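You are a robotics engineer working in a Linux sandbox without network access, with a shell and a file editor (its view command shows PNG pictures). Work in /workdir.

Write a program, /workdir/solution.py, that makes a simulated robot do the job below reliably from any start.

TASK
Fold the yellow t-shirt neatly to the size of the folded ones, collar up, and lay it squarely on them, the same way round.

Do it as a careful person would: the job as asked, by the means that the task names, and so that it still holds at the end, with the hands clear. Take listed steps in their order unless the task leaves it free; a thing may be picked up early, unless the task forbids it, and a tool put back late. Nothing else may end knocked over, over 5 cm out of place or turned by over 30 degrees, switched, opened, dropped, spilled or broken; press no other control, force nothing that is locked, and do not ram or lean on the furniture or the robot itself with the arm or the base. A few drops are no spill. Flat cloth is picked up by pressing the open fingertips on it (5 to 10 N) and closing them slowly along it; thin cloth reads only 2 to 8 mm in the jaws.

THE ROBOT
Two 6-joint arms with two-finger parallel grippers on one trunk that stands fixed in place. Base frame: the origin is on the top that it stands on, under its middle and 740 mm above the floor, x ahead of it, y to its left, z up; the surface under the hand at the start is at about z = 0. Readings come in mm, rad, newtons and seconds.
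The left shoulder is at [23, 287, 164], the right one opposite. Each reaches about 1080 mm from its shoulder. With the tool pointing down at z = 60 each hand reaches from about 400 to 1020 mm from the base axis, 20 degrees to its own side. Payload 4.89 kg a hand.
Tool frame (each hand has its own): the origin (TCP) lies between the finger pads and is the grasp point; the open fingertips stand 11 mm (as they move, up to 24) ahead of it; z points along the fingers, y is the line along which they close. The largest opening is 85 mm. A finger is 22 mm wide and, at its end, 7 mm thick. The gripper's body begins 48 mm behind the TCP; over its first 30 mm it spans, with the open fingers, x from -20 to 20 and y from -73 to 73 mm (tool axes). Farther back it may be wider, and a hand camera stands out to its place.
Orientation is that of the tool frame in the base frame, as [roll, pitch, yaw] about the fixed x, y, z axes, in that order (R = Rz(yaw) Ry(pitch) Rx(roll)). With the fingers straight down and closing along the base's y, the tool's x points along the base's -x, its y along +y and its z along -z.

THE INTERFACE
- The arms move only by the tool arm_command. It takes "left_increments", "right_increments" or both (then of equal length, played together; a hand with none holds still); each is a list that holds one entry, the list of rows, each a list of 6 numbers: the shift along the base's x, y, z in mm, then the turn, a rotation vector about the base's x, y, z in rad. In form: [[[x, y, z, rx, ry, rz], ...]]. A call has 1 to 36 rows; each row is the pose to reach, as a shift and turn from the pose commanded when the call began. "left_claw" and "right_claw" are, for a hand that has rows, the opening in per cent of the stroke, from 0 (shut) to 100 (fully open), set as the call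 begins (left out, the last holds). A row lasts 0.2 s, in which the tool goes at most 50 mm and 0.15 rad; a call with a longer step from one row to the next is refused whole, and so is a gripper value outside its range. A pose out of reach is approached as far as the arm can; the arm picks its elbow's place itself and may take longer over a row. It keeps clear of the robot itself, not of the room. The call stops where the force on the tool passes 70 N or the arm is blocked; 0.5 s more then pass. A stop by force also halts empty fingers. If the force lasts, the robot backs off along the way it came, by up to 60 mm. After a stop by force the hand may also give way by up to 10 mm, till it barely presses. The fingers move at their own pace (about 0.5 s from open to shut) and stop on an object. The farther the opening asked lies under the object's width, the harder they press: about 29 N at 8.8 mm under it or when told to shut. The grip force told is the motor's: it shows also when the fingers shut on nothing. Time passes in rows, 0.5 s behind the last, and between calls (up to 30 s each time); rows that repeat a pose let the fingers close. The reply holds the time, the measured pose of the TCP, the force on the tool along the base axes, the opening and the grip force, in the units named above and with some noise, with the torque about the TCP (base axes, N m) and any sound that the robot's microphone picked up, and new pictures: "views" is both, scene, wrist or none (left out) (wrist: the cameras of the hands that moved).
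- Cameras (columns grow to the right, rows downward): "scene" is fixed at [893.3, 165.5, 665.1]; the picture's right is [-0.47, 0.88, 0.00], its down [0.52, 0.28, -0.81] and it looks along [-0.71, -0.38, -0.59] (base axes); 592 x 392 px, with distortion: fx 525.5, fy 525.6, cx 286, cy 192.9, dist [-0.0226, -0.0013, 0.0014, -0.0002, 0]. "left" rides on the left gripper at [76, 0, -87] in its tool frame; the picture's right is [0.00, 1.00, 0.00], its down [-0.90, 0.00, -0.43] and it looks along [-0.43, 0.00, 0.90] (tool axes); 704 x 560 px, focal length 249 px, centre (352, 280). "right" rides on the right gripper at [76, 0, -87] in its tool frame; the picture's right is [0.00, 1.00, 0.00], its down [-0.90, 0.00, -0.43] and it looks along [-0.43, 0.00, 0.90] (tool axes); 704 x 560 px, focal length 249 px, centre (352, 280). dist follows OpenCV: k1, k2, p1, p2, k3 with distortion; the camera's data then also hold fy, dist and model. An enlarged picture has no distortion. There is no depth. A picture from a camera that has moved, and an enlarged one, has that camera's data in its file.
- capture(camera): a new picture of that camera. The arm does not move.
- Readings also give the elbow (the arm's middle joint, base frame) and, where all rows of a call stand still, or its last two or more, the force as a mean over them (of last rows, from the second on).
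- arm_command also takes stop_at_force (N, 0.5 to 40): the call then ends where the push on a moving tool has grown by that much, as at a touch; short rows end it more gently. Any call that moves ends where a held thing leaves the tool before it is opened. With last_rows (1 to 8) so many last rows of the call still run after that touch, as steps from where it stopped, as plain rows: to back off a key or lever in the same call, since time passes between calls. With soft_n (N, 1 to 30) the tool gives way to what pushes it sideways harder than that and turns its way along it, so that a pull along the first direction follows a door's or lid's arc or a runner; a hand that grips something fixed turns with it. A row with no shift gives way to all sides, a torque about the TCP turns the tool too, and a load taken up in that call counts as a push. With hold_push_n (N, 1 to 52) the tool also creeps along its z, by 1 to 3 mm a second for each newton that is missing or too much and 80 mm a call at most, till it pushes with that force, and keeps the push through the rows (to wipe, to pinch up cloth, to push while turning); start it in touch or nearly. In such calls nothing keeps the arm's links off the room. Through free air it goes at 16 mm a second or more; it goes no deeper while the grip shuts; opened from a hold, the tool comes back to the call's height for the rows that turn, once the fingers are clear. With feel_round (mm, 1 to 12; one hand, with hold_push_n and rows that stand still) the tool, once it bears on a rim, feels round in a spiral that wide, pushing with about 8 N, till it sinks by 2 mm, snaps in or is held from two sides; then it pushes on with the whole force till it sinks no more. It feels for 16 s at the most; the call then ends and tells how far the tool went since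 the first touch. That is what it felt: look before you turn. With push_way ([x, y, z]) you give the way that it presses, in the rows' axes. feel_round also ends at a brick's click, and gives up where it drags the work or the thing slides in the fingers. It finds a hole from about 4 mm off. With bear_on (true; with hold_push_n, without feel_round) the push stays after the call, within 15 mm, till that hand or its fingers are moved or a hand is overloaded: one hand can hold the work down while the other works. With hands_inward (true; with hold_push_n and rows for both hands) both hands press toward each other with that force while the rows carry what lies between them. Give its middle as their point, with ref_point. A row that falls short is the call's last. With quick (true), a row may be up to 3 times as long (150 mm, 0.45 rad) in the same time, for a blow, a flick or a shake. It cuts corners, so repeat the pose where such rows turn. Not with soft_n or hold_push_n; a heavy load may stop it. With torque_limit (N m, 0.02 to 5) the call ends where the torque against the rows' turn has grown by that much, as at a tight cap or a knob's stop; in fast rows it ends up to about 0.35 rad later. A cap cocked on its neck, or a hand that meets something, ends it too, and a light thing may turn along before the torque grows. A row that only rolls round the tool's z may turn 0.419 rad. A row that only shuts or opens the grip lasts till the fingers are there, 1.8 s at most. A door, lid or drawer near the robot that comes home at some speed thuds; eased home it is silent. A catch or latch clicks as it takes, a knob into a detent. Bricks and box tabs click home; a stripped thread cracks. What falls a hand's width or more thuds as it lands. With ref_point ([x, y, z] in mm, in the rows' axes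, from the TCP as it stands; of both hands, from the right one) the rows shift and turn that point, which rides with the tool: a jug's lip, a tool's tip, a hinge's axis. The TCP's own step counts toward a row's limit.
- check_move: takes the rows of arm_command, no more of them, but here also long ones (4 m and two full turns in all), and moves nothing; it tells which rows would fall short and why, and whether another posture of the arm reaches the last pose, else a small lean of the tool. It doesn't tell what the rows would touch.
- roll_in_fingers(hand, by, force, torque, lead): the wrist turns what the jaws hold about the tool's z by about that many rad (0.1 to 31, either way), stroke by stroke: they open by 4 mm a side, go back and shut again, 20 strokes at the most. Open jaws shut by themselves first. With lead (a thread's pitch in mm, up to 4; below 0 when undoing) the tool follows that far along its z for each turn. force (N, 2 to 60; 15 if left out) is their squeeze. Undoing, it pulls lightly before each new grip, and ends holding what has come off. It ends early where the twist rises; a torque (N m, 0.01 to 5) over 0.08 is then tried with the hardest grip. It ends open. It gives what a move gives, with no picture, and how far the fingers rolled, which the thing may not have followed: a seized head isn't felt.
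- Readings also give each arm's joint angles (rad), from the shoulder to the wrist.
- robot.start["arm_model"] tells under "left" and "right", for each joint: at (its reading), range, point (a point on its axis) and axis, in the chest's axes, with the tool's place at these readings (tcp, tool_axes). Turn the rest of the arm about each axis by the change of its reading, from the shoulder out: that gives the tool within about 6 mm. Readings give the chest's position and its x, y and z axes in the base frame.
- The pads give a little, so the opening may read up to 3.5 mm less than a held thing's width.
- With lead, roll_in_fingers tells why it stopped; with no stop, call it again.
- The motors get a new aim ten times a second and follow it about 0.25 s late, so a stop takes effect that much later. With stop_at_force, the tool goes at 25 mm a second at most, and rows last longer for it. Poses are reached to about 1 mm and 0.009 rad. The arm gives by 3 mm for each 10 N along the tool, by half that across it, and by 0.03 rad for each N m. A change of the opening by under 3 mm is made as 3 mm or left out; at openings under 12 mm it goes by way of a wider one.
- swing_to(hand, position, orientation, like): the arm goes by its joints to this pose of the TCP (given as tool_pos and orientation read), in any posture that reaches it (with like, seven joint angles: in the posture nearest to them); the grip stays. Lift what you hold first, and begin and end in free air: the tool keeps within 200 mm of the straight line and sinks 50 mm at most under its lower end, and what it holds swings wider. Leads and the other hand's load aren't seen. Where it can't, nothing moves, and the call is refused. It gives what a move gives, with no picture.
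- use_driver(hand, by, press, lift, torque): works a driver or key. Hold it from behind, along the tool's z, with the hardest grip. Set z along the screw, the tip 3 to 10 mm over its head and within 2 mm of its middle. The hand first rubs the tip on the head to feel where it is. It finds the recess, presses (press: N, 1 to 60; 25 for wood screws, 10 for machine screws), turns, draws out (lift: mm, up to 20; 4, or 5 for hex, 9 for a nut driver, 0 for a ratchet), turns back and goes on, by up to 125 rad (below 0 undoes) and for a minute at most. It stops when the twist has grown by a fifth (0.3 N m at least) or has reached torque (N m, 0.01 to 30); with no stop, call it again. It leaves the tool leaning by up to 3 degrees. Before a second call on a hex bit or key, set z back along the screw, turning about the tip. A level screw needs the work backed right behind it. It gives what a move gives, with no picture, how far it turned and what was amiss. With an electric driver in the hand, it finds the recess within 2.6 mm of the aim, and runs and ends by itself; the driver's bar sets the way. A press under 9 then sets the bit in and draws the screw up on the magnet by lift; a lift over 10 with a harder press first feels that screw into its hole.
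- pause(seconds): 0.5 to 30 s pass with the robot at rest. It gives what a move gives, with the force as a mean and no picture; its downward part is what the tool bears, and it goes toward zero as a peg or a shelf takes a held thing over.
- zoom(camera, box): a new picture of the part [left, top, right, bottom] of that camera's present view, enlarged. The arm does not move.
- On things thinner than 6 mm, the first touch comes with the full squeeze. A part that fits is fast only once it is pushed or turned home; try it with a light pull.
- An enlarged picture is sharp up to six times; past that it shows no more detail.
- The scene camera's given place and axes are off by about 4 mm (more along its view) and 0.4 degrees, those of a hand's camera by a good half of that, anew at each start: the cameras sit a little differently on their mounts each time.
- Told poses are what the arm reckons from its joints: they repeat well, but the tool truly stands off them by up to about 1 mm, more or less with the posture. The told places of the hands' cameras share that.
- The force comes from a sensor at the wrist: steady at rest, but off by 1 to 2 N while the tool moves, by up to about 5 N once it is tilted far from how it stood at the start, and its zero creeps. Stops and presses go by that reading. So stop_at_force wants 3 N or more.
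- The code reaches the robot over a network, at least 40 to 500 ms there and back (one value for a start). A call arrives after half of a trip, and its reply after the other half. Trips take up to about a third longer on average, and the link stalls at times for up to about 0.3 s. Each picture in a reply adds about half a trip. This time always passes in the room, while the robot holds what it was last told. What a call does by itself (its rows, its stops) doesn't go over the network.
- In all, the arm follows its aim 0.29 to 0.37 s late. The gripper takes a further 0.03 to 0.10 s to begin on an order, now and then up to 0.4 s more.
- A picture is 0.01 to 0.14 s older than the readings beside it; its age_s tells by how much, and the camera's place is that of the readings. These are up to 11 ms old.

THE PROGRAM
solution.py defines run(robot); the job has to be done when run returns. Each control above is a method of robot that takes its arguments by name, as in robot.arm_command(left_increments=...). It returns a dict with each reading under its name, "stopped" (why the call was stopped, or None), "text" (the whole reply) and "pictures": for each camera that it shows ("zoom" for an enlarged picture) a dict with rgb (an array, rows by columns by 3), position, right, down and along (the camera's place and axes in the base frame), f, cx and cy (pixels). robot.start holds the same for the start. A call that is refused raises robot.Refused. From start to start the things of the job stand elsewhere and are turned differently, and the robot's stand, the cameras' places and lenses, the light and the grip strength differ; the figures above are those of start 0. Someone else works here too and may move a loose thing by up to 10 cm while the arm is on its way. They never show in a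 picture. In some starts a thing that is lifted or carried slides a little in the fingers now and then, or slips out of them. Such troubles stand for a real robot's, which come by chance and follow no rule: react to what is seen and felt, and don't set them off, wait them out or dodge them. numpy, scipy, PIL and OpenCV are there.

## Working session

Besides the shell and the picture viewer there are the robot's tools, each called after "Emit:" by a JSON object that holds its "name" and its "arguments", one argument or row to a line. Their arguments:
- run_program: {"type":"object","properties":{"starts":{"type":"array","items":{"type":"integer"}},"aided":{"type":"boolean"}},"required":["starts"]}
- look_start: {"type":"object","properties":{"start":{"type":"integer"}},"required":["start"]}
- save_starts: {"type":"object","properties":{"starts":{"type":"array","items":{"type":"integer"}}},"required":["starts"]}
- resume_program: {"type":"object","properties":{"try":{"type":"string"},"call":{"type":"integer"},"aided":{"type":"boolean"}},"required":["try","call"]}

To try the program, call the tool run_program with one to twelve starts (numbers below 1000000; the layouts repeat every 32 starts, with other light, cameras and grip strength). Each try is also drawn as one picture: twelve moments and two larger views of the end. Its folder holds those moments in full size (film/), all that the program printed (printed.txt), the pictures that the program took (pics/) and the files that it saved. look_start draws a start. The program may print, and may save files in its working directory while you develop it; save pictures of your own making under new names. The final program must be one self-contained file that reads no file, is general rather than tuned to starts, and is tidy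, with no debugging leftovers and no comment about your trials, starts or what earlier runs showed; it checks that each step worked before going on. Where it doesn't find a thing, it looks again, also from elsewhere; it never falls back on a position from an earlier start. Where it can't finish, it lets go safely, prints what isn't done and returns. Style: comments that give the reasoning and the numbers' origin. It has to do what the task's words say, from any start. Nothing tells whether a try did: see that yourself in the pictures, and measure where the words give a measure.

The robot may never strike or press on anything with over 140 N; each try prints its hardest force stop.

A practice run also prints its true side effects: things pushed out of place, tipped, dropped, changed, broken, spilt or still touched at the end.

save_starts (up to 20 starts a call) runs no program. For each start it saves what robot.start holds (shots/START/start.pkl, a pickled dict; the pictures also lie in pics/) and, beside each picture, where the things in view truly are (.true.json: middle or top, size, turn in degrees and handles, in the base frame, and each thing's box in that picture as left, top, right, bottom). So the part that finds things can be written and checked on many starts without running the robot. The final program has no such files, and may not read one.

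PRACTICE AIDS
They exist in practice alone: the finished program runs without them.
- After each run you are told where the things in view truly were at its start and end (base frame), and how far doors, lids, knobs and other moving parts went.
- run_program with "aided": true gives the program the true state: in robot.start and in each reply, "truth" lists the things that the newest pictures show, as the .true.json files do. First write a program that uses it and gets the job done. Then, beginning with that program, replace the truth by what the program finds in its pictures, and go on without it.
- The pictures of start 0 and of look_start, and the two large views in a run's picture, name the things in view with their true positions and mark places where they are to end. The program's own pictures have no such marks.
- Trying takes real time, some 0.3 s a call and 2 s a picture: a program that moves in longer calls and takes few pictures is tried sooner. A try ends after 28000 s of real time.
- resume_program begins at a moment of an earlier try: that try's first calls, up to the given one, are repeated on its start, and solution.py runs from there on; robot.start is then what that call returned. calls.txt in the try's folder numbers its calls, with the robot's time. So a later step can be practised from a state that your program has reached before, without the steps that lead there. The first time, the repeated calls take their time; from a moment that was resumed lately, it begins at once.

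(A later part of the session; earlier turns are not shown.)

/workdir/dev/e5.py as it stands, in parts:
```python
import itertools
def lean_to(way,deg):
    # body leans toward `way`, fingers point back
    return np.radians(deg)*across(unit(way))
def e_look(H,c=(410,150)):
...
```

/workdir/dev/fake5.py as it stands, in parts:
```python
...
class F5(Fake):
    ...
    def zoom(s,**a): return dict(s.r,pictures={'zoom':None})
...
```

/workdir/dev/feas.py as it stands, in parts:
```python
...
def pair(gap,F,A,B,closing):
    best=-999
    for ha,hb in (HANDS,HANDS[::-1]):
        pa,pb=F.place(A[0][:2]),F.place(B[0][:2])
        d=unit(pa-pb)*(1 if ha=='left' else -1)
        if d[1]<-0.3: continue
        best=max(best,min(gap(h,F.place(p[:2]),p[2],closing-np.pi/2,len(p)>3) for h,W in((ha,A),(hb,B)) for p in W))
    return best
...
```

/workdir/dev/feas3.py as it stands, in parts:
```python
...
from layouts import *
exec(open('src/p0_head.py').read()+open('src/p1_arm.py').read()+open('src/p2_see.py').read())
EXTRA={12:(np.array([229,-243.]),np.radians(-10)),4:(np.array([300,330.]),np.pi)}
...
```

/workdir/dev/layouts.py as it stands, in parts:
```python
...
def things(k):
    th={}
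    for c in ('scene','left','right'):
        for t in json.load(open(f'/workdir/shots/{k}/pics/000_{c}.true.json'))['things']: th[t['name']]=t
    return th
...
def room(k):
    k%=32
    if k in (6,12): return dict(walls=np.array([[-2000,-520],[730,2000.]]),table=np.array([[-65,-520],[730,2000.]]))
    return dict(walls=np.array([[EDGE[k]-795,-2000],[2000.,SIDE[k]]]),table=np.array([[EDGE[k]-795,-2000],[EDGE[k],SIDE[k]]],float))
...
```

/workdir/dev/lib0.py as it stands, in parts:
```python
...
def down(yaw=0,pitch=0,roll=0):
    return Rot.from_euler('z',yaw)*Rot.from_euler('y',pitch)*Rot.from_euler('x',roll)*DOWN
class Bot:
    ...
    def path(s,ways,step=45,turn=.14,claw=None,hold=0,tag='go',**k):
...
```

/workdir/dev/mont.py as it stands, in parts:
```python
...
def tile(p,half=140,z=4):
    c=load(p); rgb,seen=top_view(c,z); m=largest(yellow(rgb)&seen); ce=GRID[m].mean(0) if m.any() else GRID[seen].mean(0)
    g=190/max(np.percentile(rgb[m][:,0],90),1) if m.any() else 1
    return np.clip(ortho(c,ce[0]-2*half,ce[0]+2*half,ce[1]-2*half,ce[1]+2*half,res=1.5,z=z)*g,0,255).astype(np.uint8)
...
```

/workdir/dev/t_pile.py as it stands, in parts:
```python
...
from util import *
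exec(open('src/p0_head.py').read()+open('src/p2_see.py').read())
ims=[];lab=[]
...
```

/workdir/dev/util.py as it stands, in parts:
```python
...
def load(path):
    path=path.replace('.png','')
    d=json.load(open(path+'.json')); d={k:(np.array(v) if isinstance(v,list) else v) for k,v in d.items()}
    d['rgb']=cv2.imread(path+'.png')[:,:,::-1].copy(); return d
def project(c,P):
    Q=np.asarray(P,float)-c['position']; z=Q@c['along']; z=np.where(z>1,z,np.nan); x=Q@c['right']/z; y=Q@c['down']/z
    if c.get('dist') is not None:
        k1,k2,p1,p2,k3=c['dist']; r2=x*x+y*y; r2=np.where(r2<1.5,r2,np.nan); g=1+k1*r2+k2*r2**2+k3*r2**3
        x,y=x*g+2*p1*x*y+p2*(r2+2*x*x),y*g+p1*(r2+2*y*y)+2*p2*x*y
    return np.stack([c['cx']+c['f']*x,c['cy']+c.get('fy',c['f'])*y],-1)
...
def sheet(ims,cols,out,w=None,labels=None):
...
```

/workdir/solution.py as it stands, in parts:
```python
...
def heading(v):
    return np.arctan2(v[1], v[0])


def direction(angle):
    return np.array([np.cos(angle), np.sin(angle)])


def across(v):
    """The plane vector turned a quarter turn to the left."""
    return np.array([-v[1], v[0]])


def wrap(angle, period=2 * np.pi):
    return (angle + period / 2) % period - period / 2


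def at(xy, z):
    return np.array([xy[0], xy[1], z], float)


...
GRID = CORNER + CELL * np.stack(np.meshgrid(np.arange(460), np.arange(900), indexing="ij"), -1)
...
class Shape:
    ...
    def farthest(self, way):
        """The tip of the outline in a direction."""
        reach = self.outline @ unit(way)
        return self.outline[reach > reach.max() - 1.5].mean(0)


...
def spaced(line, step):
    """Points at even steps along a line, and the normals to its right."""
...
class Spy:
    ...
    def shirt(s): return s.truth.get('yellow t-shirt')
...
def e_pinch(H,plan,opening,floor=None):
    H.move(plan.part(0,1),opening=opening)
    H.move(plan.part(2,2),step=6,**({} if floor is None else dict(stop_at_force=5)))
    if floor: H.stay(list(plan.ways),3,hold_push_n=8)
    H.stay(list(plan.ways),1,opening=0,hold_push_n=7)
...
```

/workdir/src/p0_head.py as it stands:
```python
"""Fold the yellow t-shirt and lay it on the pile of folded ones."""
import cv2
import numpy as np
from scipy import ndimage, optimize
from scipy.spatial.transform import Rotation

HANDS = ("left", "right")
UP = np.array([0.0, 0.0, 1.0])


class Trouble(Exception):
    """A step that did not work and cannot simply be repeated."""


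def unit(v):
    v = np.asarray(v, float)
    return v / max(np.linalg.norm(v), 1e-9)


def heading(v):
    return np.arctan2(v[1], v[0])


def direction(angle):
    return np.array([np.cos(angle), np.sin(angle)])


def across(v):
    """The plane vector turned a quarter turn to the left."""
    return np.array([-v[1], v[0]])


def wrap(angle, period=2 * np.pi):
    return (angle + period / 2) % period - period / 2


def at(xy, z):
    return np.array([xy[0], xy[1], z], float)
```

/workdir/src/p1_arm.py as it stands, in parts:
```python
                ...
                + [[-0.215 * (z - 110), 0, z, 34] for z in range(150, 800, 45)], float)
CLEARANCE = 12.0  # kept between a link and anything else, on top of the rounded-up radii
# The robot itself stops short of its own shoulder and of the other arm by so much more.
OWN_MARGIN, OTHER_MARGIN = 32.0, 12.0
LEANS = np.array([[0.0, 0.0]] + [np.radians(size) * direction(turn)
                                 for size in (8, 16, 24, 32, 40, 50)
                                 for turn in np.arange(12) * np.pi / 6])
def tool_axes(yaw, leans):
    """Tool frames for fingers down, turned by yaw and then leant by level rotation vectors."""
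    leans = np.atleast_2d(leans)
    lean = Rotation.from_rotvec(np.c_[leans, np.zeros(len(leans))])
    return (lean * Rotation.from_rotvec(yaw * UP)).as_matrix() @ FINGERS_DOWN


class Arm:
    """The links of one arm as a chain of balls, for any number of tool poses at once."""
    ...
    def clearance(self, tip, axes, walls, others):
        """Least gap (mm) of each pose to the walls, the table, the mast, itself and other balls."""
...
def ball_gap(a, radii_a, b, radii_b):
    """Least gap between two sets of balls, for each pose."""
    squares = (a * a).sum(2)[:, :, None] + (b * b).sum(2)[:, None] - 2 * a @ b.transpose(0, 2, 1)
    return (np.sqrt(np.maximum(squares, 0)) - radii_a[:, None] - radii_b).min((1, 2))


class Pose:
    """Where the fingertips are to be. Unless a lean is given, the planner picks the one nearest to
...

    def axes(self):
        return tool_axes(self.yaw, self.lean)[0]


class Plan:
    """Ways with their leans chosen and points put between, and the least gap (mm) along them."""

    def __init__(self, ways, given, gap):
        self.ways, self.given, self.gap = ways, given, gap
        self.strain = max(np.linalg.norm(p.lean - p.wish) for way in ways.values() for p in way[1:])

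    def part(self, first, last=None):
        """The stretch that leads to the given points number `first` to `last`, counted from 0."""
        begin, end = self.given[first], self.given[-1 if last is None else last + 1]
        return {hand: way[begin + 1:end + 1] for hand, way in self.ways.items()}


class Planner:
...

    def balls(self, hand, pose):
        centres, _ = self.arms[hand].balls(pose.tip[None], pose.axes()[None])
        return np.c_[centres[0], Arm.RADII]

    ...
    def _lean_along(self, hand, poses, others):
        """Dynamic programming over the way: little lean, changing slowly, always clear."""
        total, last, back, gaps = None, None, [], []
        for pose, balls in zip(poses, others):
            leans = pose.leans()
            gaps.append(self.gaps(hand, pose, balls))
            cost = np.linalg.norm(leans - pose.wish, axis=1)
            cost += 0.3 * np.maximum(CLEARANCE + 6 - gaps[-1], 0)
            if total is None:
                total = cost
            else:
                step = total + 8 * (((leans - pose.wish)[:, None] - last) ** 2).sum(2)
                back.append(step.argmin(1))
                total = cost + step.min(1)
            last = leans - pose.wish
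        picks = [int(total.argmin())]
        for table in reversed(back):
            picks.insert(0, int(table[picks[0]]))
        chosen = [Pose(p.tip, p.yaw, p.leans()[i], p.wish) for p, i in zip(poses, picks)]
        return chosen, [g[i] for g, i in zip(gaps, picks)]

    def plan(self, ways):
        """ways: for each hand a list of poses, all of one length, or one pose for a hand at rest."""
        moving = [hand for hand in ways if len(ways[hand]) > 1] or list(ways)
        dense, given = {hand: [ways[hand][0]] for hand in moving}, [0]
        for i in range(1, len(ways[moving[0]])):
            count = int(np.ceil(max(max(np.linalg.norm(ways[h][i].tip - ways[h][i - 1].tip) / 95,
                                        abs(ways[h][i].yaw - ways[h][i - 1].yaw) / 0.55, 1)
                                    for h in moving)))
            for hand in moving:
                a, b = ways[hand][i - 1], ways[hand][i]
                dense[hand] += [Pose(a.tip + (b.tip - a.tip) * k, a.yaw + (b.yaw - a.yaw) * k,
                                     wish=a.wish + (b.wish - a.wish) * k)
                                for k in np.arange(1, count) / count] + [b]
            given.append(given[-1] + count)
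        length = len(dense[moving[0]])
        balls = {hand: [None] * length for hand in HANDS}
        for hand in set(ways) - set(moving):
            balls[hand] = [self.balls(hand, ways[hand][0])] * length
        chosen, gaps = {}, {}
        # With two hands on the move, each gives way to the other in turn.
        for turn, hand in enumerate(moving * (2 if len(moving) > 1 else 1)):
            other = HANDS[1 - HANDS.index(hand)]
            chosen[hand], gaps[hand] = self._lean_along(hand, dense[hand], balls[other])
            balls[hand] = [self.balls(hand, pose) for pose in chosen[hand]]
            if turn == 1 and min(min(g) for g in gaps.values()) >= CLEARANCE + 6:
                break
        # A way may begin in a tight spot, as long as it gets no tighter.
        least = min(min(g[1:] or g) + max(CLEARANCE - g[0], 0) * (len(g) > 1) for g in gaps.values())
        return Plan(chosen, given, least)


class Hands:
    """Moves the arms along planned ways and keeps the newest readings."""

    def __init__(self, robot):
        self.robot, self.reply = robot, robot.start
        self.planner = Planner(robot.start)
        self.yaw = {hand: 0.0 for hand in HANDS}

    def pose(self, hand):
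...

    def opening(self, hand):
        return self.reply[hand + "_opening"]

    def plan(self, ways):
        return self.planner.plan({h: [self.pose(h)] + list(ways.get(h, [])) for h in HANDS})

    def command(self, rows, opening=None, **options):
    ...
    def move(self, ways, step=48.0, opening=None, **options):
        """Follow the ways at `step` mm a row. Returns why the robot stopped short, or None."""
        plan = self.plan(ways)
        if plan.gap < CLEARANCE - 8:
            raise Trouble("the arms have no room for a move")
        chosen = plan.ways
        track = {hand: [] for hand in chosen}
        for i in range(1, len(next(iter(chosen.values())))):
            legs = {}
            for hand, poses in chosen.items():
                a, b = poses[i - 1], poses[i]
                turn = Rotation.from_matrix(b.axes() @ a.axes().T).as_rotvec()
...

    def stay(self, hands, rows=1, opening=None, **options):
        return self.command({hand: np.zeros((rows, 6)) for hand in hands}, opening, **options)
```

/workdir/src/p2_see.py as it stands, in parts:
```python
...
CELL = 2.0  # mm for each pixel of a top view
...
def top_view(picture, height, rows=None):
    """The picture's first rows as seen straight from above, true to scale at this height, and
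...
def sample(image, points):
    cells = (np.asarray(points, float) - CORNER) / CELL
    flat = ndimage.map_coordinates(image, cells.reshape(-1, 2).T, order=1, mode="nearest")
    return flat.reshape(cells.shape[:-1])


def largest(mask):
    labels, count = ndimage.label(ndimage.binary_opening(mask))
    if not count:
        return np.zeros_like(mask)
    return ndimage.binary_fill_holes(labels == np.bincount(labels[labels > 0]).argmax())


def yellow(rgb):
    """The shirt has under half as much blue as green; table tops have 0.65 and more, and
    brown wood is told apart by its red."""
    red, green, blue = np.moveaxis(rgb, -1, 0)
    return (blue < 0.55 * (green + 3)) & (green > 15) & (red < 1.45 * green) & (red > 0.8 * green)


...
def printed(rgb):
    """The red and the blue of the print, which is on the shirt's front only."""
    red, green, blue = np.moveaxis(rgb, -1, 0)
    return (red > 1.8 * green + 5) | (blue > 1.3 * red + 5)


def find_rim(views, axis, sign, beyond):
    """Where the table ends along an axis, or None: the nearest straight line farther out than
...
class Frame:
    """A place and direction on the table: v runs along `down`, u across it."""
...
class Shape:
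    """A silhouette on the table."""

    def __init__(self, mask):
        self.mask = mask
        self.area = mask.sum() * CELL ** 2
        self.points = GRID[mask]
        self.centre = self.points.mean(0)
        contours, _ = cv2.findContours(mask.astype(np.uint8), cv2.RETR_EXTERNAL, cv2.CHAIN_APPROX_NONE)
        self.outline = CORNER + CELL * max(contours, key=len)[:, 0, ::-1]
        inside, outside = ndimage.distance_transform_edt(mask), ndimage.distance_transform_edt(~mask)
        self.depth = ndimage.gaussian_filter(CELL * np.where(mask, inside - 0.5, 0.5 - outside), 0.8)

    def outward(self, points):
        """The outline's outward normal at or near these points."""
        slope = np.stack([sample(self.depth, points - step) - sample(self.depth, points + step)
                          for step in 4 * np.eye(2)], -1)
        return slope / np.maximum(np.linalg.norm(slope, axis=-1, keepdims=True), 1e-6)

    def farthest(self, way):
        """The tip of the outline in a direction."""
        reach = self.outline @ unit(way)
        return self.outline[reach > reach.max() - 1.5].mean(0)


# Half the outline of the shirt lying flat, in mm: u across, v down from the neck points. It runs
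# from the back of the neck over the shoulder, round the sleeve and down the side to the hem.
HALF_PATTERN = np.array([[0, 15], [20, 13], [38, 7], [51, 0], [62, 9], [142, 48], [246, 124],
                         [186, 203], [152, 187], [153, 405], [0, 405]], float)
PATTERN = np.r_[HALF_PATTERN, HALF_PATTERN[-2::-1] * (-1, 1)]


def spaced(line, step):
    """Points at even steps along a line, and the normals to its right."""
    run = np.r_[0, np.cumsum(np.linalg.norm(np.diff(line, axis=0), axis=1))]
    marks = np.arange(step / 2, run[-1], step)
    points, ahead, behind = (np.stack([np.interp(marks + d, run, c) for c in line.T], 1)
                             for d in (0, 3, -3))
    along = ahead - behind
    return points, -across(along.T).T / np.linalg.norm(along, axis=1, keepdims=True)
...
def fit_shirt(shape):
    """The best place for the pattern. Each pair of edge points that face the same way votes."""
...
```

View /workdir/tmp/a.png

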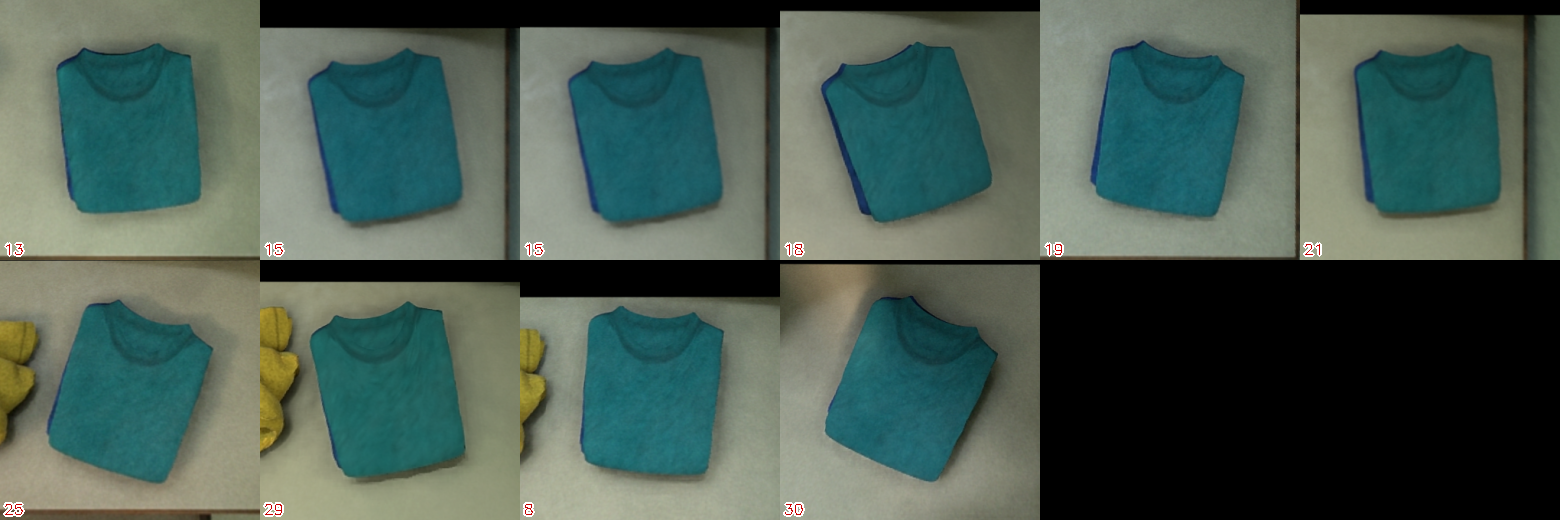

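```bash
cd /workdir; cp -r src src_old1; python3 - <<'E'
s=open('src/p0_head.py').read()
s=s.replace('import cv2\n','import itertools\n\nimport cv2\n').replace('from scipy import ndimage, optimize','from scipy import ndimage')
s=s.replace('''class Trouble(Exception):
    """A step that did not work and cannot simply be repeated."""
''','''class Trouble(Exception):
    """A step did not work; the shirt has to be put down and looked at afresh."""
''')
open('src/p0_head.py','w').write(s)

s=open('src/p1_arm.py').read()
s=s.replace("for size in (8, 16, 24, 32, 40, 50)","for size in (8, 16, 24, 32, 40, 50, 62)")
s=s.replace('''    def axes(self):
        return tool_axes(self.yaw, self.lean)[0]
''','''    def leaning(self, lean):
        """The pose with its lean settled. The corner of a leaning fingertip stands lower."""
        lift = 9 * np.sin(np.linalg.norm(lean)) if isinstance(self.lean, str) else 0
        return Pose(self.tip + lift * UP, self.yaw, lean, self.wish)

    def axes(self):
        return tool_axes(self.yaw, self.lean)[0]
''')
s=s.replace("[Pose(p.tip, p.yaw, p.leans()[i], p.wish) for p, i in zip(poses, picks)]","[p.leaning(p.leans()[i]) for p, i in zip(poses, picks)]")
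a=s.index('class Plan:'); b=s.index('    def balls(self, hand, pose):')
s=s[:a]+'''def between(a, b, k, together):
    """The poses a share k of the way from a to b. Hands that carry something together swing
    round each other as they turn."""
    tips = {hand: a[hand].tip + k * (b[hand].tip - a[hand].tip) for hand in a}
    if together:
        turn = (b["left"].yaw - a["left"].yaw) * UP
        first, last = (ends["left"].tip - ends["right"].tip for ends in (a, b))
        half = (Rotation.from_rotvec(k * turn).apply((1 - k) * first)
                + Rotation.from_rotvec((k - 1) * turn).apply(k * last)) / 2
        middle = (tips["left"] + tips["right"]) / 2
        tips = {"left": middle + half, "right": middle - half}
    return {hand: Pose(tips[hand], a[hand].yaw + k * (b[hand].yaw - a[hand].yaw),
                       wish=a[hand].wish + k * (b[hand].wish - a[hand].wish)) for hand in a}


def crossed(ways):
    """Whether the left hand ever gets more than 25 degrees round to the right of the right one."""
    return len(ways) == 2 and any(unit(a.tip - b.tip)[1] < -0.42
                                  for a, b in zip(ways["left"], ways["right"]))


class Plan:
    """Ways with their leans chosen and points put between, and the least gap (mm) along them."""

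    def __init__(self, ways, given, gap):
        self.ways, self.given, self.gap = ways, given, gap
        strain = max(np.linalg.norm(p.lean - p.wish) for way in ways.values() for p in way[1:])
        self.cost = strain + 0.1 * max(CLEARANCE + 4 - gap, 0)

    def part(self, first, last=None):
        """The stretch that leads to the given points number `first` to `last`, counted from 0."""
        begin, end = self.given[first], self.given[-1 if last is None else last + 1]
        return {hand: way[begin + 1:end + 1] for hand, way in self.ways.items()}


class Planner:
    """Chooses the tool's lean along a way so that no link meets a wall or the other arm."""

    def __init__(self, start, walls):
        self.arms = {hand: Arm(hand, start) for hand in HANDS}
        self.walls, self.known = walls, {}

'''+s[b:]
a=s.index('    def plan(self, ways):\n        """ways: for each'); b=s.index('        length = len(dense[moving[0]])')
s=s[:a]+'''    def _postures(self, hand, pose):
        """The easiest postures for a pose rounded to 16 mm and 15 degrees: costs and balls."""
        cell, turn = np.round(pose.tip / 16), round(pose.yaw / (np.pi / 12)) % 12
        key = (hand, *cell, turn, pose.lean is None)
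        if key not in self.known:
            leans = Pose(pose.tip, turn * np.pi / 12, pose.lean).leans()
            axes = np.concatenate([tool_axes(t * np.pi / 12, leans) for t in (turn, turn + 12)])
            tips = np.tile(16 * cell, (len(axes), 1))
            gaps = self.arms[hand].clearance(tips, axes, self.walls, None)
            costs = np.tile(np.linalg.norm(leans, axis=1), 2) + 0.05 * np.maximum(20 - gaps, 0)
            best = np.argsort(costs)[:24]
            self.known[key] = costs[best], self.arms[hand].balls(tips[best], axes[best])[0]
        return self.known[key]

    def awkwardness(self, options, limit):
        """A quick guess at the cost of the best of these two-handed ways, about the lean in rad
        that it needs, for sifting many places. Anything past the limit counts as the limit."""
        for ways in options:
            worst = 0.0
            for left, right in zip(ways["left"][::-1], ways["right"][::-1]):
                costs, balls = self._postures("right", right)
                least = limit
                for cost, own in zip(*self._postures("left", left)):
                    if max(cost, costs[0], worst) >= least:
                        break
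                    gaps = ball_gap(balls, Arm.RADII, own[None], Arm.RADII) - OTHER_MARGIN
                    least = min(least, (np.maximum(cost, costs) + 0.05 * np.maximum(20 - gaps, 0)).min())
                worst = max(worst, least)
                if worst >= limit:
                    break
            limit = worst
        return limit

    def plan(self, ways, together=()):
        """ways: for each hand a list of poses, all of one length, or one pose for a hand at rest.
        together: the numbers of the points to which both hands carry something."""
        moving = [hand for hand in ways if len(ways[hand]) > 1]
        dense, given = {hand: [ways[hand][0]] for hand in moving}, [0]
        for i in range(len(ways[moving[0]]) - 1):
            a, b = ({hand: ways[hand][i + step] for hand in moving} for step in (0, 1))
            # Steps short enough not to jump an obstacle, or the gap in the last joint's range.
            count = int(np.ceil(max(max(np.linalg.norm(b[h].tip - a[h].tip) / 95,
                                        abs(b[h].yaw - a[h].yaw) / 0.36, 1) for h in moving)))
            for poses in [between(a, b, k / count, i in together) for k in range(1, count)] + [b]:
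                for hand in moving:
                    dense[hand].append(poses[hand])
            given.append(given[-1] + count)
'''+s[b:]
s=s.replace('''least = min(min(g[1:] or g) + max(CLEARANCE - g[0], 0) * (len(g) > 1) for g in gaps.values())''','''least = min(min(g[1:]) + max(CLEARANCE - g[0], 0) for g in gaps.values())''')
s=s.replace('''    def __init__(self, robot):
        self.robot, self.reply = robot, robot.start
        self.planner = Planner(robot.start)
''','''    def __init__(self, robot, walls):
        self.robot, self.reply = robot, robot.start
        self.planner = Planner(robot.start, walls)
''')
s=s.replace('''    def opening(self, hand):
        return self.reply[hand + "_opening"]

    def plan(self, ways):
        return self.planner.plan({h: [self.pose(h)] + list(ways.get(h, [])) for h in HANDS})
''','''    def holds(self, hand):
        """Shut on nothing the jaws read 0.0 mm, on cloth 0.8 to 9 mm."""
        return 0.3 < self.reply[hand + "_opening"] < 16

    def plan(self, ways, together=()):
        return self.planner.plan({h: [self.pose(h)] + list(ways.get(h, [])) for h in HANDS}, together)

    def best_plan(self, options, together=()):
        """The easiest of these ways, with each gripper either way round; None if none is clear."""
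        tries = []
        for ways in options:
            turned = {hand: self._either_way(hand, way) for hand, way in ways.items()}
            for picks in itertools.product(*turned.values()):
                tries.append((sum(guess for guess, _ in picks), dict(zip(ways, (w for _, w in picks)))))
        best = None
        for _, ways in sorted(tries, key=lambda entry: entry[0])[:6]:
            plan = self.plan(ways, together)
            if plan.gap >= LEAST_GAP and (best is None or plan.cost < best.cost):
                best = plan
            if best and best.cost < 0.45:
                break
        return best

    def _either_way(self, hand, way):
        """The way with the gripper turned by each half turn that its last joint allows."""
        middle, found = (-0.5 if hand == "left" else 0.5), []
        for turn in np.pi * np.arange(-3, 4):
            twist = max(abs(p.yaw + turn - middle) for p in way)
            if twist < 3.3:
                poses = [Pose(p.tip, p.yaw + turn, p.lean, p.wish) for p in way]
                gap = min(self.planner.gaps(hand, p).max() for p in poses)
                if gap >= LEAST_GAP:
                    found.append((twist + 0.1 * max(20 - gap, 0), poses))
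        return found
''')
s=s.replace("if plan.gap < CLEARANCE - 8:","if plan.gap < LEAST_GAP - 4:")
s=s.replace('''CLEARANCE = 12.0  # kept between a link and anything else, on top of the rounded-up radii
''','''CLEARANCE = 12.0  # kept between a link and anything else, on top of the rounded-up radii
LEAST_GAP = 5.0  # what will do in a tight spot
''')
open('src/p1_arm.py','w').write(s)

s=open('src/p2_see.py').read()
s=s.replace('''    """A silhouette on the table."""

    def __init__(self, mask):
        self.mask = mask
''','''    """A silhouette on the table."""

    def __init__(self, mask, rgb):
        self.mask = mask
        self.print_area = (printed(rgb) & (ndimage.distance_transform_edt(mask) > 3)).sum() * CELL ** 2
''')
s=s.replace('''        return self.outline[reach > reach.max() - 1.5].mean(0)
''','''        return self.outline[reach > reach.max() - 1.5].mean(0)

    def nearest(self, point):
        """The outline's nearest point, and its inward normal averaged over a finger's width."""
        spot = self.outline[np.linalg.norm(self.outline - point, axis=1).argmin()]
        around = self.outline[np.linalg.norm(self.outline - spot, axis=1) < 15]
        return spot, -unit(self.outward(around).mean(0))

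    def ends(self, frame, u=None, v=None):
        """Where the shape begins and ends on the line at this u, or at this v, in a frame."""
        local = frame.local(self.outline)
        axis, place = (0, u) if v is None else (1, v)
        hits = local[np.abs(local[:, axis] - place) < 2.5, 1 - axis]
        if not len(hits):
            raise Trouble("the shirt does not lie where it should")
        return np.array([hits.min(), hits.max()])
''')
s+='''def on_neck(shape, frame):
    """The frame moved so that the neckline, with its two points, lies where the pattern has it."""
    local = frame.local(shape.outline)
    us, best = np.arange(-68, 69, 2.0), (np.inf, 0, 0)
    tops = np.array([local[np.abs(local[:, 0] - u) < 1.5, 1].min(initial=999)
                     for u in np.arange(-108, 109, 2.0)])
    for first in range(41):
        offsets = tops[first:first + len(us)] - np.interp(np.abs(us), *HALF_PATTERN[:6].T)
        slant = np.polyval(np.polyfit(us, offsets, 1), us)
        best = min(best, ((offsets - slant).std(), 2 * first - 40, offsets.mean()))
    misfit, u, v = best
    return Frame(frame.place((u, v)), frame.angle), misfit


'''
open('src/p2_see.py','w').write(s)
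E
cat > dev/t_flat.py <<'E'
import sys; sys.path.insert(0,'dev')
from util import *
exec(open('src/p0_head.py').read()+open('src/p2_see.py').read())
print('pattern area',cv2.contourArea(PATTERN.astype(np.float32)))
def feats(p):
    rgb,seen=top_view(load(p),4); S=Shape(largest(yellow(rgb)&seen),rgb); f=fit_shirt(S); F,mis=on_neck(S,f.frame); L=F.local(S.outline)
    d=[np.round(sample(S.depth,F.place([(s*u,np.interp(u,*HALF_PATTERN[:7].T)) for u in (100,165)]))).astype(int).tolist() for s in (-1,1)]
    print(p[5:18].split('/')[0].ljust(13),f'A{S.area/1000:4.0f} sc{f.score:5.0f} pr{S.print_area:5.0f} neck{mis:5.1f}',np.round(f.frame.local(F.origin)).astype(int),'sh',d,'u',L[:,0].min().round(),L[:,0].max().round(),'v',L[:,1].max().round(),'hem',np.round(sample(S.depth,F.place([(-153,385),(153,385)]))))
for run,i in (('009',0),('013',0),('013',1),('009',1),('009',2)):
    print('--',run,i)
    for k in (6,38,70,102,134,166,12,44,76,108,140,172)[::1 if i<2 and (run,i)!=('009',1) else 3]:
        ps=sorted(glob.glob(f'runs/{run}_start{k}/pics/*zoom.png'))
        if i<len(ps): feats(ps[i])
E
python3 dev/t_flat.py
```

```text
pattern area 132660.0
-- 009 0
009_start6    A 105 sc  406 pr    0 neck  4.3 [-6  9] sh [[7, 4], [11, 10]] u -237.0 226.0 v 417.0 hem [ -38. -126.]
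009_start38   A 109 sc  493 pr    0 neck  4.5 [ 4 19] sh [[15, 19], [11, 16]] u -248.0 231.0 v 394.0 hem [ -13. -142.]
009_start70   A 116 sc  641 pr    0 neck  1.3 [4 2] sh [[0, 5], [1, 2]] u -248.0 233.0 v 427.0 hem [   6. -122.]
009_start102  A 107 sc  478 pr    0 neck  2.5 [-4  5] sh [[3, 4], [9, 6]] u -240.0 232.0 v 413.0 hem [ -33. -125.]
009_start134  A 108 sc  468 pr    0 neck  4.1 [ 4 13] sh [[12, 12], [11, 7]] u -244.0 228.0 v 406.0 hem [ -14. -132.]
009_start166  A 115 sc  554 pr    0 neck  1.5 [2 2] sh [[1, 4], [3, 11]] u -247.0 239.0 v 419.0 hem [   2. -127.]
009_start12   A 105 sc  550 pr    0 neck  1.4 [ 2 -1] sh [[0, 0], [-1, -6]] u -245.0 232.0 v 422.0 hem [ -24. -129.]
009_start44   A 103 sc  517 pr    0 neck  1.4 [-2  0] sh [[-1, 0], [1, -17]] u -242.0 213.0 v 414.0 hem [ -10. -134.]
009_start76   A 107 sc  518 pr    0 neck  1.3 [2 0] sh [[0, 1], [-2, -10]] u -246.0 219.0 v 427.0 hem [ -13. -128.]
009_start108  A 104 sc  580 pr    0 neck  1.3 [0 1] sh [[1, 1], [1, -6]] u -246.0 228.0 v 406.0 hem [ -27. -132.]
009_start140  A 107 sc  546 pr    0 neck  1.3 [2 1] sh [[1, 2], [-1, -12]] u -246.0 225.0 v 418.0 hem [ -11. -133.]
009_start172  A 104 sc  507 pr    0 neck  1.8 [6 2] sh [[4, 6], [1, -4]] u -252.0 204.0 v 413.0 hem [ -18. -137.]
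-- 013 0
013_start6    A 100 sc  403 pr    0 neck  6.2 [2 9] sh [[8, 8], [-20, -18]] u -246.0 211.0 v 413.0 hem [ -33. -134.]
013_start38   A 101 sc  386 pr    0 neck  5.7 [40 25] sh [[40, 42], [-24, -14]] u -285.0 175.0 v 397.0 hem [  -7. -178.]
013_start70   A  99 sc  377 pr    0 neck  4.1 [30 21] sh [[32, 32], [-15, 1]] u -274.0 188.0 v 393.0 hem [ -18. -163.]
013_start102  A  99 sc  363 pr    0 neck  5.0 [ 8 12] sh [[14, 13], [-20, -15]] u -252.0 205.0 v 407.0 hem [ -38. -138.]
013_start134  A  97 sc  409 pr    0 neck  5.7 [40 24] sh [[37, 41], [-29, -30]] u -283.0 164.0 v 392.0 hem [ -23. -178.]
013_start166  A  99 sc  423 pr    0 neck  6.2 [40 23] sh [[38, 40], [-29, -38]] u -284.0 165.0 v 396.0 hem [  -9. -175.]
013_start12   A 106 sc  489 pr    0 neck  1.4 [2 1] sh [[-1, 2], [2, 10]] u -248.0 233.0 v 405.0 hem [  -9. -139.]
013_start44   A 104 sc  581 pr    0 neck  1.2 [0 2] sh [[1, 3], [0, 4]] u -246.0 228.0 v 405.0 hem [ -19. -143.]
013_start76   A 106 sc  499 pr    0 neck  0.9 [8 3] sh [[6, 13], [-4, -2]] u -254.0 232.0 v 405.0 hem [ -19. -152.]
013_start108  A 102 sc  550 pr    0 neck  1.2 [2 2] sh [[2, 6], [-1, 2]] u -248.0 235.0 v 401.0 hem [ -15. -150.]
013_start140  A 105 sc  486 pr    0 neck  0.9 [0 2] sh [[0, 3], [2, 10]] u -246.0 233.0 v 406.0 hem [ -35. -140.]
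013_start172  A 108 sc  407 pr    0 neck  0.8 [2 2] sh [[1, 8], [2, 11]] u -251.0 236.0 v 407.0 hem [ -19. -140.]
-- 013 1
013_start6    A 122 sc  346 pr    0 neck  3.8 [10 52] sh [[39, 48], [-6, -3]] u -253.0 178.0 v 387.0 hem [ -2. -33.]
013_start38   A 121 sc  355 pr    0 neck  3.8 [-22  38] sh [[24, 28], [-12, 5]] u -226.0 246.0 v 391.0 hem [-30. -14.]
013_start70   A 112 sc  376 pr    0 neck  4.2 [28 42] sh [[47, 51], [-27, -50]] u -271.0 132.0 v 394.0 hem [  6. -99.]
013_start102  A 122 sc  386 pr    0 neck  3.7 [18 58] sh [[51, 59], [-8, -3]] u -261.0 181.0 v 378.0 hem [ -8. -39.]
013_start134  A 120 sc  343 pr    0 neck  3.3 [12 67] sh [[39, 53], [-11, 7]] u -258.0 222.0 v 376.0 hem [-17. -46.]
013_start166  A 118 sc  316 pr    0 neck  3.1 [ 8 15] sh [[20, 15], [-20, -30]] u -216.0 174.0 v 406.0 hem [  5. -32.]
013_start12   A 131 sc  339 pr    0 neck  1.1 [0 3] sh [[3, 6], [8, -3]] u -195.0 168.0 v 437.0 hem [ -1. -11.]
013_start44   A 138 sc  440 pr    0 neck  1.5 [-2 16] sh [[-3, 8], [2, 17]] u -240.0 244.0 v 432.0 hem [ -3. -11.]
013_start76   A 124 sc  367 pr    0 neck  0.9 [-2  1] sh [[3, -13], [5, -15]] u -157.0 182.0 v 435.0 hem [-1. -5.]
013_start108  A 132 sc  470 pr    0 neck  0.9 [0 1] sh [[0, 3], [6, 11]] u -195.0 224.0 v 433.0 hem [-4. -6.]
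013_start140  A 136 sc  407 pr    0 neck  1.2 [2 2] sh [[1, 12], [2, 16]] u -234.0 234.0 v 423.0 hem [  1. -12.]
013_start172  A 140 sc  477 pr    0 neck  2.3 [-2  1] sh [[-4, 5], [2, 18]] u -245.0 247.0 v 439.0 hem [-1. -9.]
-- 009 1
009_start6    A 100 sc  290 pr    0 neck  4.0 [ 10 102] sh [[18, 26], [22, 8]] u -247.0 234.0 v 308.0 hem [ -79. -114.]
009_start102  A  96 sc  356 pr 1688 neck  4.1 [ 14 112] sh [[19, 20], [20, 21]] u -255.0 215.0 v 296.0 hem [-103. -103.]
009_start12   A 104 sc  312 pr 2160 neck  4.0 [-22  97] sh [[23, 20], [16, 20]] u -203.0 272.0 v 333.0 hem [-74. -71.]
009_start108  A  99 sc  299 pr  308 neck  4.0 [-4 94] sh [[15, -20], [31, -11]] u -153.0 164.0 v 409.0 hem [-77.   9.]
-- 009 2
009_start6    A 106 sc  407 pr    0 neck  3.4 [-2  2] sh [[2, -15], [-7, 0]] u -150.0 242.0 v 397.0 hem [-59. -11.]
009_start102  A  48 sc  279 pr    0 neck  4.8 [-16  -3] sh [[-9, -11], [-20, -66]] u -231.0 98.0 v 244.0 hem [-144. -223.]
009_start12   A 113 sc  316 pr    0 neck  6.2 [-40  -6] sh [[-29, -49], [11, 12]] u -200.0 236.0 v 366.0 hem [-59. -21.]
009_start108  A 115 sc  402 pr    0 neck  4.1 [-40  39] sh [[15, -29], [6, 25]] u -142.0 273.0 v 368.0 hem [-47. -22.]
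```

```bash
cd /workdir; python3 - <<'E'
import sys; sys.path.insert(0,'dev')
from util import *
ims=[];lab=[]
for r,k in (('013',6),('013',38),('013',70),('013',102),('013',134),('013',166),('013',12),('013',44),('013',76),('013',108),('013',140),('013',172)):
    p=sorted(glob.glob(f'runs/{r}_start{k}/pics/*scene.png'))[1]; c=load(p)
    uv=project(c,[635,150,220]); d=np.linalg.norm(c['position']-[635,150,220]); h=int(c['f']*300/d)
    if not np.isfinite(uv).all(): continue
    im=cv2.copyMakeBorder(c['rgb'],400,400,400,400,0)[int(uv[1])+400-h:int(uv[1])+400+h,int(uv[0])+400-h:int(uv[0])+400+h]
    if im.size: ims.append(im); lab.append(k)
sheet(ims,6,'tmp/a.png',w=280,labels=lab)
E
```

```text
(no output)
```

View /workdir/tmp/a.png

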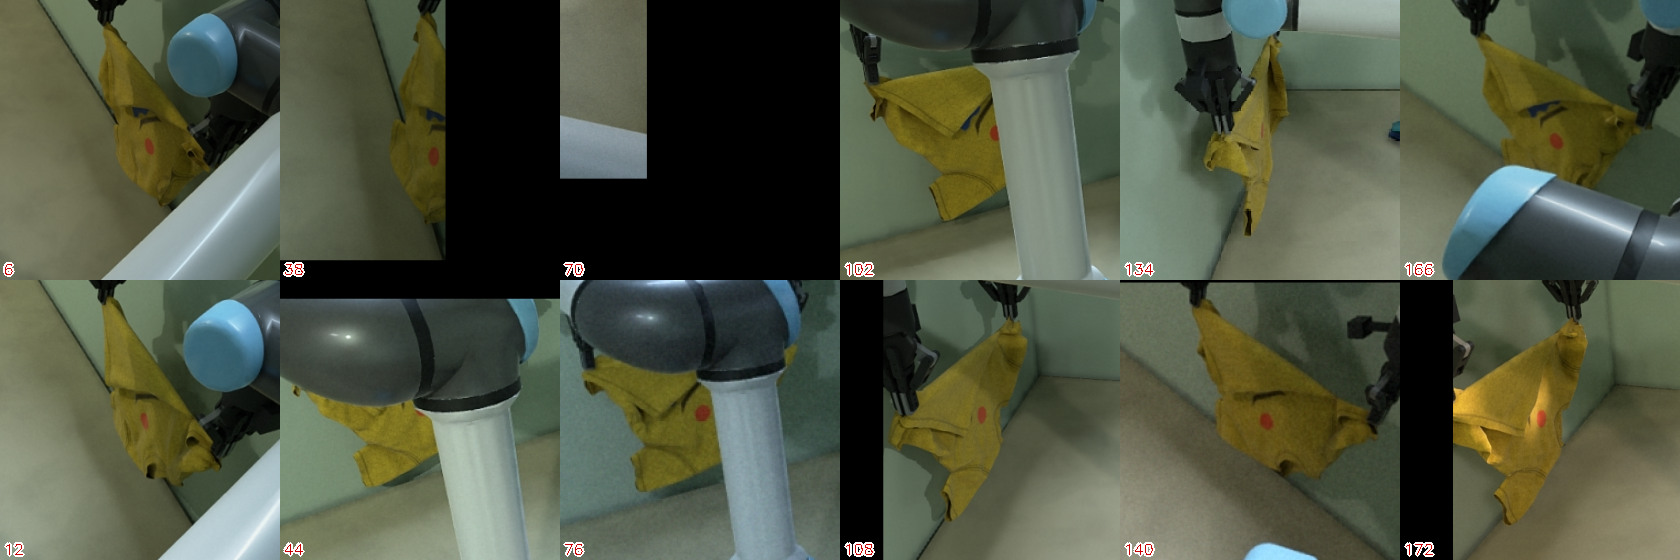

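```bash
cd /workdir; cat > src/p3_room.py <<'E'
# ---------------------------------------------------------------- the room

PILE_TOP = 42.0  # two folded shirts of 21 mm
CLEAR_ROWS = 312  # below this row a hand camera sees its own fingers
LOOK_BOX = [162, 10, 542, CLEAR_ROWS]  # from LOOK_HEIGHT it shows 650 by 700 mm of the table
LOOK_HEIGHT, LOOK_LEAN, CAMERA_BEHIND = 500.0, (0.0, 0.1), 64.0
POSTS = np.array([[0, 0, 65], [60, 420, 85], [60, -420, 85]])  # the mast's and the arms' feet


class Pile:
    """The top folded shirt. Its frame begins at the collar end and runs to the folded edge."""

    def __init__(self, shape):
        self.centre, size, angle = cv2.minAreaRect(shape.outline.astype(np.float32))
        self.centre = np.array(self.centre)
        # The colour test loses about 3 mm all round, where the edge curves into shadow.
        self.width, self.length = min(size) + 6, max(size) + 6
        angle = np.radians(angle) + np.pi / 2 * (size[1] > size[0])
        # Of the collar end only the two neck points reach the rectangle.
        v = (shape.points - self.centre) @ direction(angle)
        angle += np.pi * ((v > max(size) / 2 - 14).sum() < (v < 14 - max(size) / 2).sum())
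        self.frame = Frame(self.centre - self.length / 2 * direction(angle), angle)

    def distance(self, points):
        local = np.abs(self.frame.local(points) - (0, self.length / 2))
        return (local - (self.width / 2, self.length / 2)).max(-1)


class Room:
    """The table's bounds (least and greatest x, y), the walls, and the pile."""

    def __init__(self, start):
        # Until a rim is seen, only the room that the robot itself takes up counts as free.
        self.table = np.array([[-220.0, -520.0], [650.0, 520.0]])
        self.walls = self.table.copy()
        self.pile = None
        self.measure([start["pictures"][hand] for hand in HANDS])

    def measure(self, pictures, open_ends=False):
        """Find the rims. With open_ends the pictures cover both ends, so no rim means none near."""
        views = [top_view(picture, 0, CLEAR_ROWS) for picture in pictures]
        front = find_rim(views, 0, 1, 300)
        if front:
            self.table[1, 0] = front
            # The hands start as far out as 650 mm, so a nearer rim can have no wall behind it.
            self.walls[1, 0] = front if front > 650 else 2000
        views = [(rgb, seen & (GRID[..., 0] < self.table[1, 0] - 6)) for rgb, seen in views]
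        for end, sign in enumerate((-1, 1)):
            side = find_rim(views, 1, sign, 480)
            if side or open_ends:
                self.table[end, 1] = self.walls[end, 1] = side or 900 * sign

    def free(self, points):
        """How far (mm) each point is inside the free part of the table."""
        posts = np.linalg.norm(points[:, None] - POSTS[:, :2], axis=2) - POSTS[:, 2]
        return np.min([(points - self.table[0]).min(1), (self.table[1] - points).min(1),
                       posts.min(1), self.pile.distance(points) - 20], 0)

    def places(self, outline, angles, overlap=0.0):
        """Frames in which an outline lies on free table, well out from the robot."""
        rim, _ = spaced(np.r_[outline, outline[:1]], 20)
        for angle in angles:
            turned = Frame((0, 0), angle).place(np.r_[rim, outline])
            x = min(self.table[1, 0] - 6 - turned[:, 0].max(), 400 - turned[:, 0].mean())
            for y in np.arange(-300, 301, 25) - turned[:, 1].mean():
                if self.free(turned + (x, y)).min() >= -overlap:
                    yield Frame((x, y), angle)


class Eyes:
    """Takes pictures from straight above, with the other hand out of the way."""

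    def __init__(self, hands, room):
        self.hands, self.room = hands, room

    @staticmethod
    def over(xy):
        return Pose((xy[0] + CAMERA_BEHIND, xy[1], LOOK_HEIGHT), 0, wish=LOOK_LEAN)

    def search(self, colour):
        """Roughly where the largest patch of a colour is, looking from several places."""
        for x, spread in ((370, 230), (300, 380), (420, 130)):
            self.hands.travel({"left": self.over((x, spread)), "right": self.over((x, -spread))})
            pictures = [self.hands.robot.capture(camera=hand)["pictures"][hand] for hand in HANDS]
            self.room.measure(pictures, open_ends=True)
            self.hands.planner.known.clear()
            views = [top_view(picture, 25, CLEAR_ROWS) for picture in pictures]
            mask = max((largest(colour(rgb) & seen & self._on_table()) for rgb, seen in views), key=np.sum)
            if mask.sum() * CELL ** 2 > 8000:
                return GRID[mask].mean(0)
        raise Trouble("a shirt is nowhere to be seen")

    def _on_table(self):
        return ((GRID > self.room.table[0]) & (GRID < self.room.table[1] + 30)).all(-1)

    def look(self, centre, colour, height):
        """The whole silhouette of the thing of this colour, expected near centre."""
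        for _ in range(4):
            if centre is None:
                centre = self.search(colour)
            hand, other, away = ("left", "right", -1) if centre[1] > 0 else ("right", "left", 1)
            self.hands.travel({hand: self.over(centre), other: Pose((450, 340 * away, 330), 0)})
            picture = self.hands.robot.zoom(camera=hand, box=LOOK_BOX)["pictures"]["zoom"]
            rgb, seen = top_view(picture, height)
            mask = largest(colour(rgb) & seen & self._on_table())
            if mask.sum() * CELL ** 2 < 8000:
                centre = None
                continue
            shape = Shape(mask, rgb)
            cut_off = (ndimage.binary_dilation(mask, iterations=2) & ~seen).any()
            # Seen aslant, a raised edge would seem to lie farther out than it does.
            if not cut_off and np.linalg.norm(shape.centre - centre) < 110:
                return shape
            centre = (shape.outline.min(0) + shape.outline.max(0)) / 2
        raise Trouble("a shirt cannot be seen whole")


E
cat > src/p4_job.py <<'E'
# ---------------------------------------------------------------- handling the cloth

AWKWARD = 1.15  # the most that Planner.awkwardness may be for a move to be worth planning
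TURNS = np.radians(np.arange(0, 360, 15))
SHOULDER = 165.0  # held here, just past the seams, both sleeves and the collar lie down flat
LENGTH = 425.0  # from the neck points to the hem, once the shirt has hung from its shoulders


def lean_to(way, degrees):
    """The lean that tips the gripper's body toward a way, so that the fingers trail."""
    return np.radians(degrees) * across(unit(way))


class Grip:
    """A place to pinch, the heading along which the fingers close, and the cloth's top there."""

    def __init__(self, xy, closing, top=6.0, floor=0.0):
        self.xy, self.yaw, self.top, self.floor = np.asarray(xy), closing - np.pi / 2, top, floor

    def approach(self):
        return [Pose(at(self.xy, self.floor + self.top + 70), self.yaw),
                Pose(at(self.xy, self.floor + self.top + 10), self.yaw, "level"),
                Pose(at(self.xy, self.floor + 3), self.yaw, "level")]


class Station:
    """A place for two hands that hold cloth between them: at v in a frame, either side of its axis."""

    def __init__(self, frame, v, z, span, wish=(0.0, 0.0)):
        self.frame, self.v, self.z, self.span, self.wish = frame, v, z, span, wish

    def bearing(self, side):
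        """The heading from the right hand to the left one, if that is on this side of the frame."""
        return wrap(heading(side * self.frame.side) - np.pi / 2)

    def poses(self, side, yaws):
        """yaws: those of the hands when the line between them runs along y."""
        return {hand: Pose(at(self.frame.place((sign * self.span / 2, self.v)), self.z),
                           yaws[hand] + self.bearing(side), wish=self.wish)
                for hand, sign in zip(HANDS, (side, -side))}


def frame_of(grips):
    """The frame midway between two grips, the first of which is on its positive side."""
    return Frame((grips[0].xy + grips[1].xy) / 2, heading(grips[0].xy - grips[1].xy) - np.pi / 2)


def carrying(grips, stations, first=0):
    """The ways that take two grips through stations, for each way of sharing them between the hands."""
    for side in (1, -1):
        held = dict(zip(HANDS, grips[::side]))
        bearing = Station(frame_of(grips), 0, 0, 0).bearing(side)
        yaws = {hand: grip.yaw - bearing for hand, grip in held.items()}
        poses = [station.poses(side, yaws) for station in stations]
        ways = {hand: held[hand].approach()[first:] + [pair[hand] for pair in poses] for hand in HANDS}
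        if not crossed(ways):
            yield ways


def sharing(tracks):
    """Each way of giving one or two tracks to the hands."""
    options = (dict(zip(hands, tracks)) for hands in itertools.permutations(HANDS, len(tracks)))
    return [ways for ways in options if not crossed(ways)]


def folding(grip, target, height, lean):
    """The track that turns a flap over. Its arch is lower than a half circle, so that the flap
    stays slack and does not lift the cloth under it."""
    way = target - grip.xy
    return grip.approach() + [
        Pose(at(grip.xy + way * (1 - np.cos(turn)) / 2,
                3 + (height - 3) * turn / np.pi + 0.38 * np.linalg.norm(way) * np.sin(turn)),
             grip.yaw, wish=lean_to(way, lean * turn / np.pi))
        for turn in np.radians([30, 60, 90, 120, 150, 180])]


def laying(frame, v, span, hang, drag):
    """Stations that lay a hanging cloth out with its held edge at v. Going down at 45 degrees pays
    it out as fast as it lands; the drag at the end pulls out what wrinkles are left."""
    return [Station(frame, v + hang + drag + 20, hang + 35, span),
            Station(frame, v + hang / 2 + drag, hang / 2 + 20, span),
            Station(frame, v + drag, 22, span), Station(frame, v, 10, span)]


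class Job:
    def __init__(self, robot):
        self.room = Room(robot.start)
        self.hands = Hands(robot, self.room.walls)
        self.planner = self.hands.planner
        self.eyes = Eyes(self.hands, self.room)
        self.spot = None  # where the shirt is thought to be
        self.goals = []  # (awkwardness, frame) of the places where it can be folded

    def find_pile(self):
        """Its widest outline is halfway up the top shirt."""
        pile = self.room.pile
        self.room.pile = Pile(self.eyes.look(pile and pile.centre, teal, PILE_TOP - 10))

    def find_shirt(self, height=4):
        shape = self.eyes.look(self.spot, yellow, height)
        self.spot = (shape.outline.min(0) + shape.outline.max(0)) / 2
        return shape

    # ---- single moves

    def follow(self, ways, **options):
        """A move that has to run to its end, with the cloth still in every hand that had it."""
        holding = [hand for hand in ways if self.hands.holds(hand)]
        stopped = self.hands.move(ways, **options)
        if stopped or not all(map(self.hands.holds, holding)):
            raise Trouble(f"a move went wrong: {stopped or 'the cloth slipped out'}")

    def pinch(self, plan, opening, thick=False):
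        """Press the open fingertips on the cloth and shut them. Returns whether all hands hold it."""
        hands = list(plan.ways)
        self.follow(plan.part(0, 1), opening=opening)
        self.hands.move(plan.part(2, 2), step=6, **({"stop_at_force": 5} if thick else {}))
        if thick:
            self.hands.stay(hands, 3, hold_push_n=8)
        self.hands.stay(hands, opening=0, hold_push_n=7)
        if all(map(self.hands.holds, hands)):
            return True
        self.hands.stay(hands, opening=opening)
        return False

    def let_go(self, hands, opening=26, sweep=None):
        """Open, and brush the ridge that the pinch made over in the direction of sweep."""
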